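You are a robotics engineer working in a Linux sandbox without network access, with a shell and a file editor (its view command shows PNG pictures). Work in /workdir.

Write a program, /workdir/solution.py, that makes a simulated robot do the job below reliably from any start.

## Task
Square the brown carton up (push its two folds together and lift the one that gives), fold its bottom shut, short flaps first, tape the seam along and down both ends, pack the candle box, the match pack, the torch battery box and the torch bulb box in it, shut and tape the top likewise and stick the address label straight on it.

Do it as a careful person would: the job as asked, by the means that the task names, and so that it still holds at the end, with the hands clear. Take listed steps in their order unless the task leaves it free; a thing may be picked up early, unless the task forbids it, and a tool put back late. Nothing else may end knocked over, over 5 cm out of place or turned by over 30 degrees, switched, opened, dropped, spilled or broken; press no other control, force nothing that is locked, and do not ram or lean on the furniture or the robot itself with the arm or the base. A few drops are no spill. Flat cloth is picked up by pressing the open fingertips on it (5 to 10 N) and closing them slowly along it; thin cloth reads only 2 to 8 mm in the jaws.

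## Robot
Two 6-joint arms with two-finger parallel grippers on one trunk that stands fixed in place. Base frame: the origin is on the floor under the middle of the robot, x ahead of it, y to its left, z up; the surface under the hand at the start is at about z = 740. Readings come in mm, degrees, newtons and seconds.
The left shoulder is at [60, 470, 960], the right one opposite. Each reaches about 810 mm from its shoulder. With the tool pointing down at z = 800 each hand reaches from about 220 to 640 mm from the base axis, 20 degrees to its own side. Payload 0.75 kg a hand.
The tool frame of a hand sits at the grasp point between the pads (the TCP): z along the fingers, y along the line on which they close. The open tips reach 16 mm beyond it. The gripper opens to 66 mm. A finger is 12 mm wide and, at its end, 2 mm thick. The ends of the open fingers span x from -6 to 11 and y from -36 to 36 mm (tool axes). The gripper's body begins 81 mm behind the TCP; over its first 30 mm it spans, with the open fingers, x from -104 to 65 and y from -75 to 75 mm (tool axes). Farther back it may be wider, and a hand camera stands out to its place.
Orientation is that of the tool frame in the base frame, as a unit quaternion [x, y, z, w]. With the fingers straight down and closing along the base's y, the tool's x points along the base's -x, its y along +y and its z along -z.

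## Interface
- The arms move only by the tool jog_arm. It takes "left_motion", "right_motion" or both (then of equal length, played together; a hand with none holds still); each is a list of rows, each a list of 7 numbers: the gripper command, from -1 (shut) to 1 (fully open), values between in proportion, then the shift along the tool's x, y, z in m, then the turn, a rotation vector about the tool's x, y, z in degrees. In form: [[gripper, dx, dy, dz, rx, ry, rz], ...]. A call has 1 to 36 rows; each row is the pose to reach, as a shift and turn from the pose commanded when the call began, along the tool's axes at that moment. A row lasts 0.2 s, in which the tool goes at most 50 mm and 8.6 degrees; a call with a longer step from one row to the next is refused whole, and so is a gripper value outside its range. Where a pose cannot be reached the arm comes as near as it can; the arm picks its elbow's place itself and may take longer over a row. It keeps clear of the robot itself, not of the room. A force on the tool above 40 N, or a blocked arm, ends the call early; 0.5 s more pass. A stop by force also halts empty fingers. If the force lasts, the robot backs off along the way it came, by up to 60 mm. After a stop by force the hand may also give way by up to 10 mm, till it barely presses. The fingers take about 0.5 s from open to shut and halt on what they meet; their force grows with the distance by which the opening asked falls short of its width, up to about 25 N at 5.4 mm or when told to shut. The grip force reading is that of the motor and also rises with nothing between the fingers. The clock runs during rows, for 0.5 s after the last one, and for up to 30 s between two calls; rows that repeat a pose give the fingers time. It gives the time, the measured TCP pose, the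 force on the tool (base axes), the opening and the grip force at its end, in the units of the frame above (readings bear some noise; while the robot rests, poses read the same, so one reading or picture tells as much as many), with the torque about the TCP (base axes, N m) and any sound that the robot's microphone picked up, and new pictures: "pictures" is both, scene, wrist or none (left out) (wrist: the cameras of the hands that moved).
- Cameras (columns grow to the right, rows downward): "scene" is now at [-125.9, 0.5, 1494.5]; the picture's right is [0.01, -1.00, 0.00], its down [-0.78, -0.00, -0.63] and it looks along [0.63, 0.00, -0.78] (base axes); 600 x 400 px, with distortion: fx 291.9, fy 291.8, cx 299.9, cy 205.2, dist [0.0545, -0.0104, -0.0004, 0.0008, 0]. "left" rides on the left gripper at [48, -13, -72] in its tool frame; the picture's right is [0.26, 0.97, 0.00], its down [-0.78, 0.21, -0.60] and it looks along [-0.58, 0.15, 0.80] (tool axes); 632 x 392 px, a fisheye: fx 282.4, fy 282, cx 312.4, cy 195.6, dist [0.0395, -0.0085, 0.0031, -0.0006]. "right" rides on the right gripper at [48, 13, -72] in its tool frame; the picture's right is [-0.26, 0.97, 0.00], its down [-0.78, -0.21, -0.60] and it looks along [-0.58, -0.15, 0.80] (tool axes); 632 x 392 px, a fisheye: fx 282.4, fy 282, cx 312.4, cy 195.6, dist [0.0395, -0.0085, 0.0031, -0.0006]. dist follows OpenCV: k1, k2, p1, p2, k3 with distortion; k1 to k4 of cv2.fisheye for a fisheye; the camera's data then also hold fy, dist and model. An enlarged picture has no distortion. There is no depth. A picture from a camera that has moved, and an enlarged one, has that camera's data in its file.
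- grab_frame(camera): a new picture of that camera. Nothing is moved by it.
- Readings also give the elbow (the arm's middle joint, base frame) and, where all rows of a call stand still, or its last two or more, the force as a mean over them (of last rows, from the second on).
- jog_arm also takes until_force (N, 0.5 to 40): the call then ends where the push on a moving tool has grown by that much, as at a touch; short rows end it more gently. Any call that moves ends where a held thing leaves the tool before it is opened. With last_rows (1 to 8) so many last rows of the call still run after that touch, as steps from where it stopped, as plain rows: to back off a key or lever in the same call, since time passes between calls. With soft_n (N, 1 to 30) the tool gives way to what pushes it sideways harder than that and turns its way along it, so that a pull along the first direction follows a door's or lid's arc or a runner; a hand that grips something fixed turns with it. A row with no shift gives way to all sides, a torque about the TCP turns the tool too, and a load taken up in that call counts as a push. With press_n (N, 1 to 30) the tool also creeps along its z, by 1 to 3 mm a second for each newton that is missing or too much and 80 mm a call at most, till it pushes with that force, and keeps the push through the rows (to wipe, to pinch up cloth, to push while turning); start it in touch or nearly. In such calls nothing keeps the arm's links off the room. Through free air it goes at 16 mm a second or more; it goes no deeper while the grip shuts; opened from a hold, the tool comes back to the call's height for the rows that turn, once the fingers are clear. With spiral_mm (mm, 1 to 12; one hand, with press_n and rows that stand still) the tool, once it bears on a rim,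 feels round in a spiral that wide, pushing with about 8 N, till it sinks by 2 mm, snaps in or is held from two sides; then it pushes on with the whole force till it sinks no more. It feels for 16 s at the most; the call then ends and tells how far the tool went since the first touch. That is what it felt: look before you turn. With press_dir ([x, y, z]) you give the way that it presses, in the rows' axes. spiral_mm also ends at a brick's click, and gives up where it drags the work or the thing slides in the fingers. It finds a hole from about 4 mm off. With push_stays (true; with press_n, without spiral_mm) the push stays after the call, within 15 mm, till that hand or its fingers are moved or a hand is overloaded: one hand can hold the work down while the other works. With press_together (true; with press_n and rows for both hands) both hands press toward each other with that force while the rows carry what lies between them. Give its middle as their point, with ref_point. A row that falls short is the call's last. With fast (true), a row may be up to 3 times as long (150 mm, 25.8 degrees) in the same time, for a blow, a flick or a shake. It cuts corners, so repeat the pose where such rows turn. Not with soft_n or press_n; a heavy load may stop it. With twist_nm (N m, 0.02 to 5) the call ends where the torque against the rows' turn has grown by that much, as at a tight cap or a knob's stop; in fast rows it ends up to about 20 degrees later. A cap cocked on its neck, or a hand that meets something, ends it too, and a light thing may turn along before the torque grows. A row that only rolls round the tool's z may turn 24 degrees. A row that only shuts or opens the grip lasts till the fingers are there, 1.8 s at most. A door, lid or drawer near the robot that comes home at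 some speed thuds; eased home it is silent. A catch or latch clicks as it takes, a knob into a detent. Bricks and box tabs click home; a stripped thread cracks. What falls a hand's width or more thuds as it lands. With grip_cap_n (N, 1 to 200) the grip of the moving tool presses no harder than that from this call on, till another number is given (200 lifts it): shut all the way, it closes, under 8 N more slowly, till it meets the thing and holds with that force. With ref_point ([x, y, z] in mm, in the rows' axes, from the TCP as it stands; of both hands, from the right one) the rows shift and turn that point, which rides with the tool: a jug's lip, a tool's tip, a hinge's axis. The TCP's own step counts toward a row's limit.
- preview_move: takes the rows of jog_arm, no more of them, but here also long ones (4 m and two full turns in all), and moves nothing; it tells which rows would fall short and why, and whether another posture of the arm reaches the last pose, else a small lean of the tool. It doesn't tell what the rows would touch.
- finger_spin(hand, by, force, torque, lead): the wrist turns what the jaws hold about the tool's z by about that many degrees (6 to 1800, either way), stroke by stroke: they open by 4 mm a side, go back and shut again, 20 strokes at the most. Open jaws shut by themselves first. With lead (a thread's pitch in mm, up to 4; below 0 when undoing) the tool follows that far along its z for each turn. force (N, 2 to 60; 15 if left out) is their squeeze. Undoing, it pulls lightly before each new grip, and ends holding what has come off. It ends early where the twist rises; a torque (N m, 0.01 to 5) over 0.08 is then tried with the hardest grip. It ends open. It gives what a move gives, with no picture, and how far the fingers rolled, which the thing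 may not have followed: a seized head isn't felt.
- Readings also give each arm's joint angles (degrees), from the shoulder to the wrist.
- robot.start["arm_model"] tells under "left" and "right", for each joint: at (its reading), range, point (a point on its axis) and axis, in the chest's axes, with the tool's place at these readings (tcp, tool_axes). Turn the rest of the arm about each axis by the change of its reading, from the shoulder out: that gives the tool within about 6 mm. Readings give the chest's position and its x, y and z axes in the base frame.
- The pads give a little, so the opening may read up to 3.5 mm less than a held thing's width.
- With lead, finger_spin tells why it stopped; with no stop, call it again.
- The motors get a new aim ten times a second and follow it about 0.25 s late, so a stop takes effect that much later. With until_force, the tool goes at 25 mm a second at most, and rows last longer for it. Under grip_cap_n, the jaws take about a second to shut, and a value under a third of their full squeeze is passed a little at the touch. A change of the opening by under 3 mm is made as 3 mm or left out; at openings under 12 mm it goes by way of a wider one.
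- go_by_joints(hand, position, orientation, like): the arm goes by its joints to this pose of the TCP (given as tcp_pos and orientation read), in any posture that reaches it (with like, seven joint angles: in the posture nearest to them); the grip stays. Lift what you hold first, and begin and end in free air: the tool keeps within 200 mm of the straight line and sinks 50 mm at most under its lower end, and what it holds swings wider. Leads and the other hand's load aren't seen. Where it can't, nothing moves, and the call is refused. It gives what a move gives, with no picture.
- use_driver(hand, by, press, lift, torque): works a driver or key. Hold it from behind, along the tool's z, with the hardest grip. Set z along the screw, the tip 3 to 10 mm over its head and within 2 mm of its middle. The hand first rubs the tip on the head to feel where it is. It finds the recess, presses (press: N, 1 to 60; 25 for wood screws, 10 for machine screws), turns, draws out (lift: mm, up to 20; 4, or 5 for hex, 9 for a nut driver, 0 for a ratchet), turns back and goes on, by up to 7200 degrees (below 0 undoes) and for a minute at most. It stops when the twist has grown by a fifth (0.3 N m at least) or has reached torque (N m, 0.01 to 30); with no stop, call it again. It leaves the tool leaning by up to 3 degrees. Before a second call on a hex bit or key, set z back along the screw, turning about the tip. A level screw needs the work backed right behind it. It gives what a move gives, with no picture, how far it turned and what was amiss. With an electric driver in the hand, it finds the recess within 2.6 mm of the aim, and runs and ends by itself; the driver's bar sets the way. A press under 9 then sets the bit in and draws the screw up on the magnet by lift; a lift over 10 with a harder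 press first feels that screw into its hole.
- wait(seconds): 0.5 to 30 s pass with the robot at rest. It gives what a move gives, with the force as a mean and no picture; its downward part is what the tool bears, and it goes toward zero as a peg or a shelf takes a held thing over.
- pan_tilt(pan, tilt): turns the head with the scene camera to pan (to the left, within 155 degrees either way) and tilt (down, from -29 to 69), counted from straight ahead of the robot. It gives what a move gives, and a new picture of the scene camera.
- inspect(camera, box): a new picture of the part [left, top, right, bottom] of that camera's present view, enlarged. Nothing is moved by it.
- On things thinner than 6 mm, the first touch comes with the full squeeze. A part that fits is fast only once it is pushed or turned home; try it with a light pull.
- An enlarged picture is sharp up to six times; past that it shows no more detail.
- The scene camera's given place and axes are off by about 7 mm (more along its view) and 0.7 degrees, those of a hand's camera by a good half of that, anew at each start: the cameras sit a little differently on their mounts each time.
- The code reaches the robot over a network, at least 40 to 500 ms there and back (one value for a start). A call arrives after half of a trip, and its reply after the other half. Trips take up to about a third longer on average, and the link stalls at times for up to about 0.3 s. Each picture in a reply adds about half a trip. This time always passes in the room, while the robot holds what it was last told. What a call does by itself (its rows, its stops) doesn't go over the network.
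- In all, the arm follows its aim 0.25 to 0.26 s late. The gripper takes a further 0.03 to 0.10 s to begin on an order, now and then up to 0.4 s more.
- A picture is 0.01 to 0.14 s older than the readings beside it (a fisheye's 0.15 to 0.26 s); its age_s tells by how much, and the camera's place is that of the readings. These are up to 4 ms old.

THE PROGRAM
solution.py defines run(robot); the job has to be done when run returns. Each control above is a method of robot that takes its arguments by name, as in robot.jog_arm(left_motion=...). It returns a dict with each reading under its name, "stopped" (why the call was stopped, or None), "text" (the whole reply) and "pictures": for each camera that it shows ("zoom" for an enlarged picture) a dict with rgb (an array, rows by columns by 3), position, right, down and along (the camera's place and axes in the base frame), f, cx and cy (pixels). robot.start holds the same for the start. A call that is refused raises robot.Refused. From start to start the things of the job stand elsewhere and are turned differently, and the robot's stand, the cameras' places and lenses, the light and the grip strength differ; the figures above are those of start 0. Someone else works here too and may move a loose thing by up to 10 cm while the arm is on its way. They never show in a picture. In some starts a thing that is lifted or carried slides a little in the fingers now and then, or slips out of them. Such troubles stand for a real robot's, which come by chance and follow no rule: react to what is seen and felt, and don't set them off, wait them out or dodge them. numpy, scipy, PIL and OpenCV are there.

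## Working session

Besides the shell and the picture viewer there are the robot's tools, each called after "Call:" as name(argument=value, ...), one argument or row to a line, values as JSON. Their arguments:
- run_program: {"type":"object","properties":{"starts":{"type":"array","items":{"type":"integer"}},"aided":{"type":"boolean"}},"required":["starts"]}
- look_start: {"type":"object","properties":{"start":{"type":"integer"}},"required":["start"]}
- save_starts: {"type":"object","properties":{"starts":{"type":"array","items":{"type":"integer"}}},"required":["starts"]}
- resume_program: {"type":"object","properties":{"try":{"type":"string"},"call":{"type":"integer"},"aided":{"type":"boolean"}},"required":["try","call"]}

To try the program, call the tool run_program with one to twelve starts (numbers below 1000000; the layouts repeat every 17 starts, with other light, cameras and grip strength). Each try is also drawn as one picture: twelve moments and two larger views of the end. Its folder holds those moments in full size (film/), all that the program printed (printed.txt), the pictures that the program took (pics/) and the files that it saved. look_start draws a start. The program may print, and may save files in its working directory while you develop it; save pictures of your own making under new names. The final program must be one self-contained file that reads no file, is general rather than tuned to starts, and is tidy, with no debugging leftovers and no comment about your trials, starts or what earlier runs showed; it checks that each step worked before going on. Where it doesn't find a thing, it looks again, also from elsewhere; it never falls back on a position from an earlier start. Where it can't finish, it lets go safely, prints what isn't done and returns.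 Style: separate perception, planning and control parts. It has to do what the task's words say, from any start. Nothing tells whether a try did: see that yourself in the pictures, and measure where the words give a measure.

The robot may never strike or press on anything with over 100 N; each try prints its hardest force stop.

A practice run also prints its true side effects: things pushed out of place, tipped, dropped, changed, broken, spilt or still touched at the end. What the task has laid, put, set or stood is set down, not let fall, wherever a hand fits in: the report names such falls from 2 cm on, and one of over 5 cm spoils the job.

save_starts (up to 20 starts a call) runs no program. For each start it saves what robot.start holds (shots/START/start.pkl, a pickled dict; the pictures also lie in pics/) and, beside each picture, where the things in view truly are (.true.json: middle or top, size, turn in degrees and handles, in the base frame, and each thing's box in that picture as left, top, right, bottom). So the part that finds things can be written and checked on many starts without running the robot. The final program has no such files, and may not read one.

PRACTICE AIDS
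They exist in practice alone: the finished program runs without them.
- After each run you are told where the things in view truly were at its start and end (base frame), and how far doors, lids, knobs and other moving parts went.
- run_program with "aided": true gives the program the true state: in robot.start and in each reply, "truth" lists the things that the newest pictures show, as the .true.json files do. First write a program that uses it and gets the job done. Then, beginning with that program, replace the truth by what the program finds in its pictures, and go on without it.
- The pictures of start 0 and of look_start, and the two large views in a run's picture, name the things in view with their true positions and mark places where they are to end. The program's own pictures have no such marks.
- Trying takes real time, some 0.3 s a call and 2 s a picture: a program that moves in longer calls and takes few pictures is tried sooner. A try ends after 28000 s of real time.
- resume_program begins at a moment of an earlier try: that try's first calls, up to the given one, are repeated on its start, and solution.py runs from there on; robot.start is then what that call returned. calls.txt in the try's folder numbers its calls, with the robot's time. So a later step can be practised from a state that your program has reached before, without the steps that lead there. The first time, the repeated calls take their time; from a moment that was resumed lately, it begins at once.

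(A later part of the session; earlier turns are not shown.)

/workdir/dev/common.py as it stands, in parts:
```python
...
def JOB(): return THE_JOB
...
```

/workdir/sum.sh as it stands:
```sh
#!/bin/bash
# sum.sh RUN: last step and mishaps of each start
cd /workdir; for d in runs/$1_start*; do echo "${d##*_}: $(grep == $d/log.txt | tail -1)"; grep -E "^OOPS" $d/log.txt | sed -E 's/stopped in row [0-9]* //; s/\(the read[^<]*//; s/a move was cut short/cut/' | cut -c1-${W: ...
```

```bash
cd /workdir
W=150 ./sum.sh 104 | uniq
```

```text
start17: == fold_short_flaps2 @676
OOPS #683 an arm did not get to its place < reach:362 < come_to_flaps:1757 < pinch_flap:1763 < close_long_flaps:1915
OOPS #694 an arm did not get to its place < reach:362 < come_to_flaps:1757 < pinch_flap:1763 < close_long_flaps:1915
OOPS #705 an arm did not get to its place < reach:362 < come_to_flaps:1757 < pinch_flap:1763 < close_long_flaps:1915
start18: == surveyed @57
OOPS #267 the work place could not be cleared < clear_work_place:1413 < attempt:2352
OOPS #483 an arm did not get to its place < reach:362 < drag_box:1386 < move_aside:1402 < clear_work_place:1412
OOPS #622 cut: out of reach < go:368 < travel:376 < drag_box:1384 < move_aside:1402
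start19: == square_up @151
OOPS #152 cut: out of reach < go:368 < travel:376 < stand_up:1598 < attempt:2352
OOPS #157 cut: out of reach < go:368 < travel:376 < stand_up:1598 < attempt:2352
OOPS #162 cut: out of reach < go:368 < travel:376 < stand_up:1598 < attempt:2352
start20: == fold_short_flaps2 @679
OOPS #624 an arm did not get to its place < reach:362 < fold_left_flap:1884 < fold_short_flaps:1899 < attempt:2352
OOPS #686 an arm did not get to its place < reach:362 < come_to_flaps:1757 < pinch_flap:1763 < close_long_flaps:1915
OOPS #697 an arm did not get to its place < reach:362 < come_to_flaps:1757 < pinch_flap:1763 < close_long_flaps:1915
OOPS #708 an arm did not get to its place < reach:362 < come_to_flaps:1757 < pinch_flap:1763 < close_long_flaps:1915
start21: == close_long_flaps @465
OOPS #321 cut: (right hand): the held thing left the tool; the commanded pose is now t < go:368 < travel:376 < park:386 < take_gun:2127
OOPS #354 the carton gave way to the roller < up_right_wall:2018 < lay_strip:2183 < attempt:2352
OOPS #374 the carton gave way to the roller < up_right_wall:2018 < lay_strip:2183 < attempt:2352
OOPS #382 the carton gave way to the roller < up_right_wall:2018 < lay_strip:2183 < attempt:2352 < shut_and_tape:2219
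OOPS #393 an arm did not get to its place < reach:362 < come_to_flaps:1757 < pinch_flap:1763 < close_long_flaps:1915
OOPS #543 an arm did not get to its place < reach:362 < down_left_wall:2053 < lay_strip:2192 < attempt:2352
OOPS #547 an arm did not get to its place < reach:362 < hold_down:1631 < lay_strip:2178 < attempt:2352
OOPS #551 an arm did not get to its place < reach:362 < hold_down:1631 < lay_strip:2178 < attempt:2352
OOPS #556 cut: out of reach < go:368 < lift_off:390 < release_gun:2114 < lay_gun:2164
start23: == close_long_flaps @536
OOPS #398 an arm did not get to its place < reach:362 < up_right_wall:2010 < lay_strip:2183 < attempt:2352
OOPS #405 an arm did not get to its place < reach:362 < up_right_wall:2008 < lay_strip:2183 < attempt:2352
OOPS #411 an arm did not get to its place < reach:362 < up_right_wall:2008 < lay_strip:2183 < attempt:2352
OOPS #420 an arm did not get to its place < reach:362 < up_right_wall:2008 < lay_strip:2183 < attempt:2352
OOPS #464 cut: (left hand): the held thing left the tool; the commanded pose is now th < go:368 < track:398 < push_flaps:1802 < close_long_flaps:1927
OOPS #638 the roller did not meet the left wall < down_left_wall:2055 < lay_strip:2192 < attempt:2352
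OOPS #660 an arm did not get to its place < reach:362 < up_right_wall:2008 < lay_strip:2183 < attempt:2352
OOPS #682 an arm did not get to its place < reach:362 < up_right_wall:2008 < lay_strip:2183 < attempt:2352
OOPS #703 an arm did not get to its place < reach:362 < up_right_wall:2008 < lay_strip:2183 < attempt:2352
start25: 
start26: 
start30: == stand_up2 @656
OOPS #271 an arm did not get to its place < reach:362 < squeeze_folds:1504 < square_up:1560 < attempt:2352
OOPS #677 cut: (left hand): force at 44 N < go:368 < track:398 < push_flaps:1802 < flare:1952
OOPS #718 the far flap was missed < pinch_flap:1768 < flare:1948 < attempt:2352
OOPS #743 the far flap was missed < pinch_flap:1768 < flare:1948 < attempt:2352
start31: 
start32: == shut_and_tape2 @856
OOPS #891 cut: out of reach < go:368 < let_go:1641 < lay_label:2310 < stick_label:2323
start33: == close_long_flaps2 @758
OOPS #878 the tape gun was not found < find:1062 < see:1263 < lay_gun:2165 < shut_and_tape:2221
OOPS #899 the tape gun was not found < find:1062 < see:1263 < grip_gun:2100 < take_gun:2120
OOPS #919 the tape gun was not found < find:1062 < see:1263 < grip_gun:2100 < take_gun:2120
OOPS #939 the tape gun was not found < find:1062 < see:1263 < grip_gun:2100 < take_gun:2120
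OOPS #956 the tape gun was not found < find:1062 < see:1263 < lay_gun:2165 < shut_and_tape:2221
OOPS #977 the tape gun was not found < find:1062 < see:1263 < grip_gun:2100 < take_gun:2120
OOPS #997 the tape gun was not found < find:1062 < see:1263 < grip_gun:2100 < take_gun:2120
OOPS #1017 the tape gun was not found < find:1062 < see:1263 < grip_gun:2100 < take_gun:2120
OOPS #1034 the tape gun was not found < find:1062 < see:1263 < lay_gun:2165 < shut_and_tape:2221
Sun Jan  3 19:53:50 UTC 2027
```

```bash
cd /workdir && wc -l src/*.py && cat sum.sh s.sh all.sh g.sh f.sh v.sh && ./sum.sh 104
```

```text
    78 src/00_base.py
    95 src/10_arm.py
   279 src/20_control.py
    99 src/30_things.py
   175 src/32_fit.py
    58 src/33_calibrate.py
   178 src/34_models.py
   102 src/35_eyes.py
   177 src/38_plan.py
   207 src/39_boxes.py
   121 src/40_square.py
   121 src/41_turn.py
   271 src/42_flaps.py
   111 src/45_tape.py
   150 src/50_gun.py
   109 src/55_label.py
    51 src/60_run.py
  2382 total
#!/bin/bash
# sum.sh RUN: last step and mishaps of each start
cd /workdir; for d in runs/$1_start*; do echo "${d##*_}: $(grep == $d/log.txt | tail -1)"; grep -E "^OOPS" $d/log.txt | sed -E 's/stopped in row [0-9]* //; s/\(the read[^<]*//; s/a move was cut short/cut/' | cut -c1-${W:-170}; grep ^FAIL $d/log.txt | grep -v "Failed(" | cut -c1-220; done; date
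#!/bin/bash
# s.sh "step,step" [RUN TAG]
cd /workdir; printf '@guarded\ndef run(robot): play(robot, %s)\n' "$1" > dev/m.py; ./b.sh m $2 $3
#!/bin/bash
cd /workdir; ./s.sh "*sum(PARTS.values(), ())"
#!/bin/bash
# g.sh RUN_START FROM TO [W]: part of a log between two marks
cd /workdir; awk "/== $2 /{f=1} f{print} /== $3 /{if(f)exit}" runs/$1/log.txt | sed -E 's/(gun \([^)]*\) y[-0-9]* t0|[bflr]bf=9[01]|[br]w=[0-9]+|[a-z]+=0\b);? ?//g; s/np.float64//g; s/[]['"'"']//g; s/carton /c/g; s/  +/ /g' | cut -c1-${4:-170}
#!/bin/bash
# f.sh RUN_START [N] [W]: tail of a log without the noise
cd /workdir; sed -E 's/(gun \([^)]*\) y[-0-9]* t0|[bf]bf=9[01]|[br]w=[0-9]+);? ?//g; s/np.float64//g; s/[]['"'"']//g' runs/$1/log.txt | tail -${2:-14} | cut -c1-${3:-170}
#!/bin/bash
# [R=run] [N= W=] v.sh COLS SCALE K [SKIP]: log + montage of the last K own pictures of the last run
cd /workdir; d=$(ls -d runs/${R}* | tail -1); cut -c1-${W:-190} $d/log.txt | tail -${N:-60}
[ -n "$1" ] && python3 - $1 $2 $(ls $d/s*.jpg | head -n -${4:-0} | tail -$3) <<'E'
import sys,cv2
exec(open('k.py').read())
mont([cv2.putText(cv2.imread(f),f[-8:-4],(4,24),0,.8,(0,255,255),2)[...,::-1] for f in sys.argv[3:]],int(sys.argv[1]),float(sys.argv[2]))
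E
start17: == fold_short_flaps2 @676
OOPS #683 an arm did not get to its place < reach:362 < come_to_flaps:1757 < pinch_flap:1763 < close_long_flaps:1915
OOPS #694 an arm did not get to its place < reach:362 < come_to_flaps:1757 < pinch_flap:1763 < close_long_flaps:1915
OOPS #705 an arm did not get to its place < reach:362 < come_to_flaps:1757 < pinch_flap:1763 < close_long_flaps:1915
start18: == surveyed @57
OOPS #267 the work place could not be cleared < clear_work_place:1413 < attempt:2352
OOPS #483 an arm did not get to its place < reach:362 < drag_box:1386 < move_aside:1402 < clear_work_place:1412
OOPS #622 cut: out of reach < go:368 < travel:376 < drag_box:1384 < move_aside:1402
start19: == square_up @151
OOPS #152 cut: out of reach < go:368 < travel:376 < stand_up:1598 < attempt:2352
OOPS #157 cut: out of reach < go:368 < travel:376 < stand_up:1598 < attempt:2352
OOPS #162 cut: out of reach < go:368 < travel:376 < stand_up:1598 < attempt:2352
start20: == fold_short_flaps2 @679
OOPS #624 an arm did not get to its place < reach:362 < fold_left_flap:1884 < fold_short_flaps:1899 < attempt:2352
OOPS #686 an arm did not get to its place < reach:362 < come_to_flaps:1757 < pinch_flap:1763 < close_long_flaps:1915
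OOPS #697 an arm did not get to its place < reach:362 < come_to_flaps:1757 < pinch_flap:1763 < close_long_flaps:1915
OOPS #708 an arm did not get to its place < reach:362 < come_to_flaps:1757 < pinch_flap:1763 < close_long_flaps:1915
start21: == close_long_flaps @465
OOPS #321 cut: (right hand): the held thing left the tool; the commanded pose is now t < go:368 < travel:376 < park:386 < take_gun:2127
OOPS #354 the carton gave way to the roller < up_right_wall:2018 < lay_strip:2183 < attempt:2352
OOPS #374 the carton gave way to the roller < up_right_wall:2018 < lay_strip:2183 < attempt:2352
OOPS #382 the carton gave way to the roller < up_right_wall:2018 < lay_strip:2183 < attempt:2352 < shut_and_tape:2219
OOPS #393 an arm did not get to its place < reach:362 < come_to_flaps:1757 < pinch_flap:1763 < close_long_flaps:1915
OOPS #543 an arm did not get to its place < reach:362 < down_left_wall:2053 < lay_strip:2192 < attempt:2352
OOPS #547 an arm did not get to its place < reach:362 < hold_down:1631 < lay_strip:2178 < attempt:2352
OOPS #551 an arm did not get to its place < reach:362 < hold_down:1631 < lay_strip:2178 < attempt:2352
OOPS #556 cut: out of reach < go:368 < lift_off:390 < release_gun:2114 < lay_gun:2164
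start23: == close_long_flaps @536
OOPS #398 an arm did not get to its place < reach:362 < up_right_wall:2010 < lay_strip:2183 < attempt:2352
OOPS #405 an arm did not get to its place < reach:362 < up_right_wall:2008 < lay_strip:2183 < attempt:2352
OOPS #411 an arm did not get to its place < reach:362 < up_right_wall:2008 < lay_strip:2183 < attempt:2352
OOPS #420 an arm did not get to its place < reach:362 < up_right_wall:2008 < lay_strip:2183 < attempt:2352
OOPS #464 cut: (left hand): the held thing left the tool; the commanded pose is now th < go:368 < track:398 < push_flaps:1802 < close_long_flaps:1927
OOPS #638 the roller did not meet the left wall < down_left_wall:2055 < lay_strip:2192 < attempt:2352
OOPS #660 an arm did not get to its place < reach:362 < up_right_wall:2008 < lay_strip:2183 < attempt:2352
OOPS #682 an arm did not get to its place < reach:362 < up_right_wall:2008 < lay_strip:2183 < attempt:2352
OOPS #703 an arm did not get to its place < reach:362 < up_right_wall:2008 < lay_strip:2183 < attempt:2352
start25: 
start26: 
start30: == stand_up2 @656
OOPS #271 an arm did not get to its place < reach:362 < squeeze_folds:1504 < square_up:1560 < attempt:2352
OOPS #677 cut: (left hand): force at 44 N < go:368 < track:398 < push_flaps:1802 < flare:1952
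OOPS #718 the far flap was missed < pinch_flap:1768 < flare:1948 < attempt:2352
OOPS #743 the far flap was missed < pinch_flap:1768 < flare:1948 < attempt:2352
start31: 
start32: == shut_and_tape2 @856
OOPS #891 cut: out of reach < go:368 < let_go:1641 < lay_label:2310 < stick_label:2323
start33: == close_long_flaps2 @758
OOPS #878 the tape gun was not found < find:1062 < see:1263 < lay_gun:2165 < shut_and_tape:2221
OOPS #899 the tape gun was not found < find:1062 < see:1263 < grip_gun:2100 < take_gun:2120
OOPS #919 the tape gun was not found < find:1062 < see:1263 < grip_gun:2100 < take_gun:2120
OOPS #939 the tape gun was not found < find:1062 < see:1263 < grip_gun:2100 < take_gun:2120
OOPS #956 the tape gun was not found < find:1062 < see:1263 < lay_gun:2165 < shut_and_tape:2221
OOPS #977 the tape gun was not found < find:1062 < see:1263 < grip_gun:2100 < take_gun:2120
OOPS #997 the tape gun was not found < find:1062 < see:1263 < grip_gun:2100 < take_gun:2120
OOPS #1017 the tape gun was not found < find:1062 < see:1263 < grip_gun:2100 < take_gun:2120
OOPS #1034 the tape gun was not found < find:1062 < see:1263 < lay_gun:2165 < shut_and_tape:2221
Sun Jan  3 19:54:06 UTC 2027
```

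```bash
cd /workdir && cat dev/common.py && cat src/00_base.py src/10_arm.py src/20_control.py
```

```text
# ---- development aids
import pickle, base64
np.set_printoptions(precision=1, suppress=True, linewidth=200)
def ii(v): return '(' + ','.join('%d' % round(x) for x in v) + ')'
class Counted:
    def __init__(s, robot, n): s.r = robot; s.n = n; s.start = robot.start; s.Refused = robot.Refused; s.truth = {}; s.scene = None; s.note(robot.start)
    def note(s, r):
        s.reply = r
        if r.get('truth'): s.truth = {t['name'].replace('brown carton ', ''): t for t in r['truth']}
    def __getattr__(s, name):
        def f(**k):
            r = getattr(s.r, name)(**k); s.note(r)
            s.n += 1
            if r.get('stopped') or 'short by' in r['text']: log('  !#%d' % s.n, str(r.get('stopped'))[:110], [l[:140] for l in r['text'].split('\n') if 'short by' in l])
            if r.get('sound'): log('  SOUND #%d' % s.n, r['sound'])
            if 'pan_tilt' == name: s.scene = r['pictures']['scene']
            return r
        return f
LOG = open('log.txt', 'w')
def log(*a, **k): print(*a, **k, file=LOG, flush=True)
def begin(robot, make):
    global RB
    if STATE is None:
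        RB = Counted(robot, CALL0); return make(RB)
    n, job = pickle.loads(base64.b64decode(STATE)); RB = Counted(robot, n)
    Job.taped = False; Job.gun_aside = np.zeros(3); Job.length = TUBE
    return restore(job)
def restore(d):
    if isinstance(d, tuple) and len(d) == 3 and d[0] == 'OBJ':
        if d[2] is None: return MADE[d[1][1]]
        o = object.__new__(globals()[d[1][0]]); MADE[d[1][1]] = o; o.__dict__.update({k: restore(v) for k, v in d[2].items()}); return o
    if isinstance(d, str) and d == 'ROBOT': return RB
    if isinstance(d, dict): return {k: restore(v) for k, v in d.items()}
    if isinstance(d, list): return [restore(v) for v in d]
    return d
MADE = {}
def flat(o, seen):
    if isinstance(o, Counted): return 'ROBOT'
    if type(o).__name__ in globals() and hasattr(o, '__dict__') and not callable(o):
        key = (type(o).__name__, id(o))
        if key in seen: return ('OBJ', key, None)
        seen.add(key); return ('OBJ', key, {k: flat(v, seen) for k, v in o.__dict__.items()})
    if isinstance(o, dict): return {k: flat(v, seen) for k, v in o.items()}
    if isinstance(o, list): return [flat(v, seen) for v in o]
    return o
def mark(tag, job):
    pickle.dump((RB.n, flat(job, set())), open('state_%s.pkl' % tag, 'wb')); log('== %s @%d' % (tag, RB.n))
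def tline():
    o = []
    for n, t in sorted(RB.truth.items()):
        if 'moves' in t:
            if t['now'] != 0: o.append('%s=%d' % (''.join(x[0] for x in n.split()), t['now']))
        elif n == 'brown carton' or 'gun' in n: o.append('%s %s y%d t%s' % (n.split()[-1], ii(t['centre']), t.get('yaw'), t.get('tilt')))
    return '; '.join(o)
def peek(p, half=55, tag=''):
    if RB.scene is None: RB.scene = RB.grab_frame(camera='scene')['pictures']['scene']
    c = RB.scene; d = np.array(p, float) - c['position']
    u = c['cx'] + c['f'] * (d @ c['right']) / (d @ c['along']); v = c['cy'] + c['f'] * (d @ c['down']) / (d @ c['along'])
    u = min(max(u, half * 1.5), 600 - half * 1.5); v = min(max(v, half), 400 - half)
    RB.inspect(camera='scene', box=[int(x) for x in (u - half * 1.5, v - half, u + half * 1.5, v + half)]); log('   [%s]' % tag, tline())
def arms(tag, *a):
    log('#%d %s' % (RB.n, tag), ' | '.join('%s p%s e%s F%s w%.1f' % (x.side[0], ii(x.pose[0]), ii(x.error()), ii(x.force), x.width) for x in a))
def guarded(f):
    def run(robot):
        try: f(robot)
        except Exception:
            if 'THE_JOB' in globals() and THE_JOB.carton: peek(THE_JOB.carton.at(0, 0, 90), 75, 'end')
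            import traceback, sys; e = sys.exc_info(); log('FAIL', repr(e[1])[:200], '<', ' < '.join('%s:%d' % (f.name, f.lineno) for f in traceback.extract_tb(e[2])[::-1][:5]))
    return run
def side_look(c, target, at, az):
    d = unit(target - at); lean = 90 + np.degrees(np.arcsin(d[2])) - 17
    R = tilt(azimuth(d) + az, lean); return at - R @ vec(48, -13, -72), R
def wpeek(side, p, half=50):
    a = getattr(CTL, side); R = a.pose[1]; sg = 1 if side == 'left' else -1
    o = a.pose[0] + R @ vec(48, -13 * sg, -72); r = R @ vec(.26 * sg, .97, 0); dn = R @ vec(-.78, .21 * sg, -.6); al = R @ vec(-.58, .15 * sg, .8)
    d = unit(p - o); th = np.arccos(d @ al); k = 282 * th / np.sin(th); u = 312 + k * (d @ r); v = 196 + k * (d @ dn)
    u = min(max(u, half * 1.5), 632 - half * 1.5); v = min(max(v, half), 392 - half)
    RB.inspect(camera=side, box=[int(x) for x in (u - half * 1.5, v - half, u + half * 1.5, v + half)])
def tcarton():
    t = RB.truth['brown carton']; return t
def tframe():
    RB.grab_frame(camera='scene'); t = RB.truth['brown carton']; i = RB.truth.get('inside')
    return Frame(vec(*t['centre']) + 82 * heading(t['yaw'] + 90), t['yaw'])
def tnow():
    RB.grab_frame(camera='scene'); t = RB.truth['brown carton']; i = RB.truth.get('inside', {}); return '%s y%d t%d in %s' % (ii(t['centre']), t['yaw'], t['tilt'], ii(i.get('top', [0])))
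SEEN = [0]
def seen(view, model, values, outline, stray):
    im = np.uint8(np.clip(view.rgb * 118, 0, 255)); w, n = view.outline(model.shape(values))
    if len(n):
        for p in w @ view.project(np.vstack(model.shape(values))): cv2.circle(im, tuple(np.int32(p * 16)), 16, (255, 0, 255), -1, shift=4)
    cv2.imwrite('s%04d.jpg' % RB.n, im[..., ::-1])
    t = RB.truth.get({'tape gun': 'red tape gun', 'carton': 'brown carton'}.get(model.name, model.name))
    log('   #%d see %s %s q%.2f %.2f' % (RB.n, model.name, ii(values), outline, stray), '|', tline() if model.name == 'carton' else t and '%s %s t%s' % (ii(t['centre']), t['yaw'], t['tilt']))
def peek(p, half=55, tag=''):
    v = JOB().eyes.look([np.array([p])], half * 2.9); cv2.imwrite('s%04d.jpg' % RB.n, np.uint8(np.clip(v.rgb * 118, 0, 255))[..., ::-1]); log('   #%d [%s]' % (RB.n, tag), tline())
def JOB(): return THE_JOB
def play(robot, *steps):
    global THE_JOB
    THE_JOB = job = begin(robot, lambda r: Job(Control(r)))
    if STATE is None: mark('surveyed', job); log('work', job.site.work.centre, job.site.table.min(0), job.site.table.max(0))
    for step in steps:
        attempt(job, step, 1 if step.__name__ in ('tape_seam', 'turn_over', 'lay_label') else 3); mark(step.__name__ + ('2' if not job.site.boxes and step.__name__ in ('fold_short_flaps', 'close_long_flaps', 'tape_seam') else ''), job)

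def tnow():
    RB.grab_frame(camera='scene'); return ' '.join(x for x in tline().split('; ') if not x.startswith(('gun', 'bw', 'rw')) and x.split('=')[-1] not in ('0', '1', '-1'))

def resync(job):
    for a in (job.control.left, job.control.right): job.control.settle(a); a.trim *= 0

def leaflet(job):
    peek(job.label.at(0, 0, 60), 30); peek(vec(660,-230,830),60); peek(vec(660,-330,790),30)

def tlabel(job):
    t = RB.truth.get('address label'); log('   label', t and (ii(job.carton.local(vec(*t['centre']))), round(wrap(t['yaw'] - job.carton.yaw + 90, 180), 1), t['tilt'], t.get('foot_top_z')), RB.truth.get('label feeder', {}).get('centre'))

def oops():
    import traceback, sys; e = sys.exc_info(); log('OOPS #%d' % RB.n, str(e[1]).replace('the force on the tool passed its limit', 'force')[:110], '<', ' < '.join('%s:%d' % (f.name, f.lineno) for f in traceback.extract_tb(e[2])[::-1][:4]))
    if THE_JOB.carton: peek(THE_JOB.carton.at(0, 0, 90), 75, 'oops')

def shot(view, pts):
    im = np.uint8(np.clip(view.rgb * 118, 0, 255))
    for p in view.project(np.array(pts)): cv2.circle(im, tuple(np.int32(p)), 3, (255, 0, 255), -1)
    cv2.imwrite('s%04d.jpg' % RB.n, im[..., ::-1])
def play(robot, *steps):
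    global THE_JOB
    THE_JOB = job = begin(robot, lambda r: Job(Control(r)))
    if STATE is None: mark('surveyed', job); log('work', job.site.work.centre, job.site.table.min(0), job.site.table.max(0))
    for step in steps:
        attempt(job, step); mark(step.__name__ + ('2' if job.length != TUBE and step.__name__ in ('fold_short_flaps', 'shut_and_tape', 'stand_up') else ''), job)
    log('ALL DONE')
"""Squares a flat carton up, tapes its bottom, packs four boxes, tapes its top and labels it.

Lengths are in mm and angles in degrees, in the robot's base frame.
Parts: geometry, arm model, control, perception, planning, the steps of the job.
"""
from contextlib import contextmanager, suppress
from itertools import product

import cv2
import numpy as np
from scipy.optimize import least_squares
from scipy.spatial.transform import Rotation


class Failed(Exception):
    """A step did not work."""


# ------------------------------------------------------------------ geometry

def vec(*values):
    return np.array(values, float)


X, Y, Z = np.eye(3)
TIP = vec(2.5, 0, 16)       # between the fingertips, in the tool's axes
HAND_CAMERA, HAND_CAMERA_AXIS = vec(48, 13, -72), vec(-.58, -.15, .8)       # of the right hand


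def unit(v):
    return np.asarray(v, float) / np.linalg.norm(v)


def rot(axis, angle):
    return cv2.Rodrigues(unit(axis) * np.radians(angle))[0]


def rotvec(R):
    return Rotation.from_matrix(R).as_rotvec(degrees=True)


def sin(angle):
    return np.sin(np.radians(angle))


def cos(angle):
    return np.cos(np.radians(angle))


def wrap(angle, period=360):
    return (angle + period / 2) % period - period / 2


def heading(azimuth):
    return vec(cos(azimuth), sin(azimuth), 0)


def azimuth(v):
    return np.degrees(np.arctan2(v[1], v[0]))


def tilt(towards, lean, roll=0):
    """Tool axes: fingers down, then leaning to point towards an azimuth; at roll 0 the jaws are level."""
    return rot(Z, towards) @ rot(Y, -lean) @ np.diag([-1., 1, -1]) @ rot(Z, roll)


def by_tip(point, R, offset=TIP):
    """Tool pose that puts the fingertips (or another point of the tool) at a point."""
    return point - R @ offset, R


def shifted(pose, shift):
    return (pose[0] + shift,) + tuple(pose[1:])


def turned(pose, pivot, R):
    return pivot + R @ (pose[0] - pivot), R @ pose[1]


# ----------------------------------------------------------------- arm model

SHOULDER = {'left': vec(60, 470, 960), 'right': vec(60, -470, 960)}
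MIRROR = {'left': vec(-1, 1, 1, -1, 1, -1), 'right': np.ones(6)}
UPPER_ARM, FOREARM, HAND, CRANK = 305.85, 300., 199.7, 11.22
ARM_REACH = 592.        # from the shoulder to the wrist
LOWEST = vec(-175, -104, 20, -175, -105, -175)
HIGHEST = vec(175, 70, 178, 175, 126, 175)
STIFFNESS = vec(65, 400, 340, 16, 56, 16)      # N m for a radian between command and joint


def forward(side, q):
    """Tool pose at these joint angles."""
    q = q * MIRROR[side]
    waist = rot(Z, q[0])
    forearm = waist @ rot(Y, q[1] + q[2])
    R = forearm @ rot(Z, q[3]) @ rot(Y, q[4]) @ rot(Z, q[5])
    elbow = SHOULDER[side] + waist @ rot(Y, q[1] + CRANK) @ Z * UPPER_ARM
    return elbow + forearm[:, 2] * FOREARM + R[:, 2] * HAND, R


def postures(side, pose):
    """Joint angles of the two wrist postures that give a pose; a pose too far off is taken at full stretch."""
    d = pose[0] - HAND * pose[1][:, 2] - SHOULDER[side]
    c = (d @ d - UPPER_ARM ** 2 - FOREARM ** 2) / (2 * UPPER_ARM * FOREARM)
    bend = np.degrees(np.arccos(np.clip(c, -1, 1)))
    lift = np.degrees(np.arctan2(np.hypot(d[0], d[1]), d[2])
                      - np.arctan2(FOREARM * sin(bend), UPPER_ARM + FOREARM * cos(bend)))
    W = (rot(Z, azimuth(d)) @ rot(Y, lift + bend)).T @ pose[1]
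    q = vec(azimuth(d), lift - CRANK, bend + CRANK, azimuth(W[:, 2]),
            np.degrees(np.arccos(np.clip(W[2, 2], -1, 1))), azimuth([-W[2, 0], W[2, 1]]))
    flipped = q * (1, 1, 1, 1, -1, 1) + (0, 0, 0, 180, 0, 180)
    return [wrap(x) * MIRROR[side] for x in (q, flipped)]


def posture(side, pose):
    """The posture that leaves the forearm's roll room on both sides."""
    usual, flipped = postures(side, pose)
    return flipped if abs(usual[3]) > 110 and margin(flipped) > 30 else usual


def inverse(side, pose, near):
    """Joint angles for a pose that follow on from the given ones."""
    return min((near + wrap(q - near) for q in postures(side, pose)),
               key=lambda q: (abs(q[[3, 5]]).max() > 182, abs(q - near).sum()))


def with_wrist(side, point, q):
    """The pose at a point with the wrist joints of these angles; the others are a first guess."""
    def pose(angles):
        return forward(side, np.r_[angles, q[3:]])
    return pose(least_squares(lambda angles: pose(angles)[0] - point, q[:3]).x)


def stretch(side, pose):
    return np.linalg.norm(pose[0] - HAND * pose[1][:, 2] - SHOULDER[side])


def raised(side, pose, height):
    """A pose lifted to a height, leaning as much as the arm needs to reach it there."""
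    p, R = pose[0] + Z * max(0, height - pose[0][2]), pose[1]
    for _ in range(15):
        if stretch(side, (p, R)) > ARM_REACH or postures(side, (p, R))[0][4] > HIGHEST[4] - 8:
            R = rot(np.cross(R[:, 2], p - SHOULDER[side]), 2) @ R
    return p, R


def drawn_in(side, pose):
    """A pose shifted towards the shoulder as far as the arm needs to reach it."""
    return shifted(pose, heading(azimuth(SHOULDER[side] - pose[0])) * 1.2 * max(0, stretch(side, pose) - ARM_REACH))


def margin(q):
    """How far the joints are from their ends."""
    return min((q - LOWEST).min(), (HIGHEST - q).min())


def trailing(q, sliding):
    """How far the joints trail their command, from friction (sliding: -1 to 1 a joint) and gravity."""
    elbow = UPPER_ARM * sin(q[1] + CRANK)
    load = (2.26 * elbow + 1.35 * FOREARM * sin(q[1] + q[2])
            + 90 * (sin(q[1] + q[2]) * cos(q[4]) + cos(q[1] + q[2]) * sin(q[4]) * cos(q[3]))) / 1000
    friction = vec(.17, .25 + .7 * abs(load), .45, .18, .2, .17)
    return sliding * friction + vec(0, -1.23 * load, -.5, 0, 0, 0)


def giving(side, q, force, offset):
    """How far the command must lead the joints for a point of the tool to push with a force."""
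    def point(angles):
        p, R = forward(side, angles)
        return p + R @ offset
    levers = np.array([point(q + nudge) - point(q) for nudge in np.eye(6) * .01]) / np.radians(.01)
    return np.degrees(levers @ force / 1000 / STIFFNESS)


# ------------------------------------------------------------------- control

ROWS_PER_CALL, ROW_MM, ROW_DEGREES = 36, 48, 8.3
BOX_GRIP, FULL_GRIP = 14, 200   # N
JOINT_FRICTION = 5              # N that the force reading shows while a hand sinks through free air
PARKED = {'left': (vec(340, 400, 1040), tilt(-20, 25)), 'right': (vec(340, -520, 1040), tilt(10, 25))}


def blend(a, b, share):
    """The pose a share of the way from a to b."""
    turn = Rotation.from_rotvec(rotvec(a[1].T @ b[1]) * share, degrees=True).as_matrix()
    return a[0] + (b[0] - a[0]) * share, a[1] @ turn


def steps_between(a, b, mm, degrees):
    return max(1, int(np.ceil(max(np.linalg.norm(b[0] - a[0]) / mm,
                                  np.linalg.norm(rotvec(a[1].T @ b[1])) / degrees) - 1e-6)))


class Arm:
    """One arm: where it is read to be (reading) and truly is (pose), where it is meant to be (goal)
    and what it was last told (order)."""

    def __init__(self, side, reply):
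        self.side = side
        self.offsets = np.zeros(6)      # true joint angles less their readings
        self.read(reply)
        self.sliding, self.trim = np.zeros(6), np.zeros(6)
        self.goal = self.pose
        self.order = forward(side, self.q + trailing(self.q, self.sliding))
        self.grip = 1. if self.width > 60 else -1.
        self.push = None        # (force, point of the tool) to keep up while moving in contact
        self.lead = np.zeros(3)     # how far the goal is put ahead to make up for a load

    def read(self, reply):
        get = lambda name: np.array(reply[f'{self.side}_{name}'], float)
        self.reading = get('tcp_pos'), Rotation.from_quat(get('orientation')).as_matrix()
        self.q = inverse(self.side, self.reading, np.delete(get('joint angles'), 2)) + self.offsets
        self.pose = forward(self.side, self.q)
        self.force, self.width = get('force'), float(get('width'))

    def correct(self, offsets):
        self.offsets, self.q = self.offsets + offsets, self.q + offsets
        self.goal = self.pose = forward(self.side, self.q)

    def point(self, offset=TIP):
        """Where the fingertips, or another point of the tool, are."""
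        return self.pose[0] + self.pose[1] @ offset

    def error(self):
        return self.pose[0] - self.goal[0]

    def orders(self, poses):
        """Commands that make the joints, which trail them, pass through these poses."""
        q, result = inverse(self.side, self.goal, self.q), []
        for pose in poses:
            before, q = q, inverse(self.side, pose, q)
            self.sliding = np.clip(self.sliding + (q - before) / .15, -1, 1)
            led = q - self.offsets + trailing(q, self.sliding) + self.trim
            if self.push:
                led += giving(self.side, q, *self.push)
            result.append(forward(self.side, np.clip(led, LOWEST - 2, HIGHEST)))
        return result

    def learn(self):
        """After a move through free air: takes what is left of the error into the trim."""
        miss = inverse(self.side, self.goal, self.q) - self.q
        if abs(self.q[4]) < 15:
            miss[[3, 5]] = 0
        self.trim = np.clip(self.trim + .6 * miss, -1.5, 1.5)

    def rest(self):
        """The robot has made the measured pose its command."""
        self.goal, self.order = self.pose, self.reading
        self.sliding = np.zeros(6)

    def swing(self, pose, start=None, count=12):
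        """Poses along a straight line to a pose, with the wrist joints turning evenly."""
        q0 = self.q if start is None else start
        q1, p0 = posture(self.side, pose), forward(self.side, q0)[0]
        shares = np.linspace(0, 1, count + 1)[1:]
        if min(q0[4], q1[4]) < 20:      # the wrist must pass exactly through its straight posture
            return [with_wrist(self.side, p0 + (pose[0] - p0) * k, q0 + (q1 - q0) * k) for k in shares]
        return [(p0 + (pose[0] - p0) * k, forward(self.side, q0 + (q1 - q0) * k)[1]) for k in shares]

    def by_joints(self, *postures):
        """Poses on the way through these joint angles."""
        return [forward(self.side, a + (b - a) * k) for a, b in zip((self.q, *postures), postures)
                for k in np.linspace(0, 1, int(abs(b - a).max() / 5) + 2)[1:]]

    def moved(self, by):
        """The present pose shifted. A wrist that would whirl or come to its end to keep the tool's axes is kept stiff."""
        pose = shifted(self.pose, by)
        q = inverse(self.side, pose, self.q)
        if abs(self.q[4]) > 20 and q[4] * self.q[4] > 0 and abs(q[[3, 5]]).max() < max(168, *abs(self.q[[3, 5]])):
            return pose
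        return with_wrist(self.side, pose[0], self.q)

    def way_over(self, pose, height):
        """Poses that rise to a height and swing to above a pose."""
        up = raised(self.side, self.moved(Z * max(0, height - self.pose[0][2])), height)
        return [up, *self.swing(raised(self.side, pose, height), inverse(self.side, up, self.q))]


class Control:
    """Moves both arms along paths. A waypoint is (position, axes) or (position, axes, grip)."""

    def __init__(self, robot):
        self.robot = robot
        self.left, self.right = Arm('left', robot.start), Arm('right', robot.start)

    def other(self, arm):
        return self.right if arm is self.left else self.left

    def call(self, name, **arguments):
        reply = getattr(self.robot, name)(**arguments)
        self.left.read(reply)
        self.right.read(reply)
        return reply

    def send(self, rows, **options):
        """Sends commanded poses, {arm: [(position, axes, grip)]}; returns why they were cut short, or None."""
        count = len(next(iter(rows.values())))
        for first in range(0, count, ROWS_PER_CALL):
            motions = {}
            for arm, poses in rows.items():
                p0, R0 = arm.order
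                motions[arm.side + '_motion'] = [
                    [float(x) for x in (grip, *(R0.T @ (p - p0) / 1000), *rotvec(R0.T @ R))]
                    for p, R, grip in poses[first:first + ROWS_PER_CALL]]
            reply = self.call('jog_arm', **motions, pictures='none', **options)
            for arm, poses in rows.items():
                *arm.order, arm.grip = poses[first:first + ROWS_PER_CALL][-1]
            cut = reply['stopped'] or ('out of reach' if 'short by' in reply['text'] else None)
            if cut or 'press_n' in options:
                for arm in rows:
                    arm.rest()
            if cut:
                return cut
        return None

    @staticmethod
    def sample(paths, starts, mm, degrees):
        """Divides paths of equally many waypoints into steps that the arms take together."""
        result, now = {arm: [] for arm in paths}, {arm: (*starts[arm], arm.grip) for arm in paths}
        for waypoints in zip(*paths.values()):
            count = max(steps_between(now[arm], to, mm, degrees) for arm, to in zip(paths, waypoints))
            for arm, to in zip(paths, waypoints):
                grip = to[2] if len(to) > 2 else now[arm][2]
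                result[arm] += [(*blend(now[arm], to, (k + 1) / count), grip) for k in range(count)]
                now[arm] = (to[0], to[1], grip)
        return result

    def move(self, paths, speed=25, turn=6, free=True, pause=0, **options):
        """Follows {arm: waypoints} at so many mm and degrees a row. In free air (free) the arms' trim
        is learnt; otherwise it is kept, and a goal inside a thing presses on it like a spring."""
        if free:
            for arm in paths:
                arm.goal, arm.push, arm.lead = arm.pose, None, np.zeros(3)
        wanted = self.sample(paths, {arm: arm.goal for arm in paths}, speed, turn)
        orders = {arm: [(*order, step[2]) for order, step in zip(arm.orders(steps), steps)]
                  for arm, steps in wanted.items()}
        rows = self.sample(orders, {arm: arm.order for arm in paths}, ROW_MM, ROW_DEGREES)
        for arm, steps in wanted.items():
            arm.goal = steps[-1][:2]
        cut = self.send({arm: poses + poses[-1:] * pause for arm, poses in rows.items()}, **options)
        if cut and 'left the tool' in cut and not any(f'{arm.side} hand' in cut for arm in paths):
            arm, steps = next(iter(wanted.items()))     # only a flap has stirred in the idle hand
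            done = np.argmin([np.linalg.norm(step[0] - arm.pose[0]) for step in steps])
            return self.move({arm: steps[done:] for arm, steps in wanted.items()}, speed, turn, free, pause, **options)
        if free and not cut:
            for arm in paths:
                arm.learn()
        return cut

    def approach(self, paths, within=2.5, **options):
        """Moves through free air and corrects until the arms are at the last waypoints; returns whether they came near."""
        for round_ in range(4):
            cut = self.move(paths, **options)
            paths = {arm: path[-1:] for arm, path in paths.items()}
            miss = max(np.linalg.norm(arm.pose[0] - path[0][0]) for arm, path in paths.items())
            if cut or miss < within or (round_ == 0 and miss > 35):
                break
        return miss < within + 12

    def reach(self, paths, **options):
        if not self.approach(paths, **options):
            raise Failed('an arm did not get to its place')

    def go(self, paths, **options):
        """A move that must not be cut short."""
        cut = self.move(paths, **options)
        if cut:
            raise Failed(f'a move was cut short: {cut}')

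    def travel(self, arm, pose, height, grip=None):
        """Rises to a height, swings over and comes down to a pose, unless the hand is about there."""
        grip = arm.grip if grip is None else grip
        if steps_between(arm.pose, pose, 25, 15) == 1:
            return self.go({arm: [(*pose[:2], grip)]})
        up, *over = arm.way_over(pose, height)
        return self.go({arm: [up, *[(*step, grip) for step in over], pose[:2]]}, speed=35, turn=8)

    @staticmethod
    def is_parked(arm):
        return np.linalg.norm(arm.pose[0] - PARKED[arm.side][0]) < 30

    def park(self, *arms, height=1040):
        """Takes hands out of the way and out of the head camera's view."""
        for arm in arms:
            if not self.is_parked(arm):
                self.travel(arm, PARKED[arm.side], height)

    def lift_off(self, arm, by):
        """Ends a push and withdraws."""
        self.go({arm: [arm.moved(by)]}, speed=15)

    def track(self, poses, staying=None, **options):
        """Moves {arm: pose} against a load, leading each arm by what it has lagged so far; another may renew its push."""
        paths = {staying: [staying.goal]} if staying else {}
        for arm, pose in poses.items():
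            arm.lead = np.clip(.4 * arm.lead - .6 * arm.error(), -14, 14)
            paths[arm] = [shifted(pose, arm.lead)]
        self.go(paths, free=False, **options)

    def shift(self, arm, by, **options):
        return self.move({arm: [shifted(arm.goal, by)]}, **options)

    def grip(self, arm, value, rows=3, **options):
        return self.send({arm: [(*arm.order, value)] * rows}, **options)

    def press(self, arm, force, limit=30):
        """Lowers the fingertips in small steps until they bear on something, and leans on it with this force."""
        unloaded, lag = max(arm.force[2], JOINT_FRICTION), 0
        for _ in range(limit // 2 + 4):
            before = arm.point()[2]
            self.go({arm: [shifted(arm.goal, Z * -2)]}, free=False)
            lag = max(0, lag + 1.75 - max(0, before - arm.point()[2]))
            if lag > 6 or arm.force[2] > unloaded + 6:
                log('      press', _, '%.1f' % lag, ii(arm.point()), ii(arm.error()), ii(arm.force))
                arm.goal = arm.pose
                return self.lean(arm, force)
        raise Failed(f'the {arm.side} fingers met nothing to press on')

    def lean(self, arm, force):
        arm.push = -force * Z, TIP
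        self.go({arm: [arm.goal]}, free=False); arms('lean %d' % force, arm)

    def settle(self, arm):
        """In free air: renews the robot's command, which a press of its own leaves unknown."""
        self.by_joints(arm, arm.order, arm.q)

    def unwind(self, arm, pose):
        """In free air: takes an arm that has run into a joint's end to a pose in its usual posture."""
        self.by_joints(arm, pose, posture(arm.side, pose))
        arm.order, arm.goal = pose, arm.pose

    def by_joints(self, arm, pose, like):
        self.call('go_by_joints', hand=arm.side, position=pose[0].tolist(),
                  orientation=Rotation.from_matrix(pose[1]).as_quat().tolist(), like=np.insert(like, 2, 0).tolist())

    def pinch(self, arm):
        """Shuts the jaws; returns whether they hold card."""
        self.grip(arm, -1, 5, grip_cap_n=FULL_GRIP); arms('pinch', arm)
        return 1 < arm.width < 9

    def creep(self, arm, direction, limit, offset=TIP, step=3, stall=4.5):
        """Steps along a direction until a point of the tool lags its goal; returns whether it did."""
        lag, before = 0, arm.point(offset) @ direction
        for _ in range(int((limit + stall) / step) + 1):
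            if self.shift(arm, direction * step, free=False):
                return True
            now = arm.point(offset) @ direction
            lag, before = max(0, lag + .87 * step - (now - before)), now
            if lag > stall:
                return True
        return False
```

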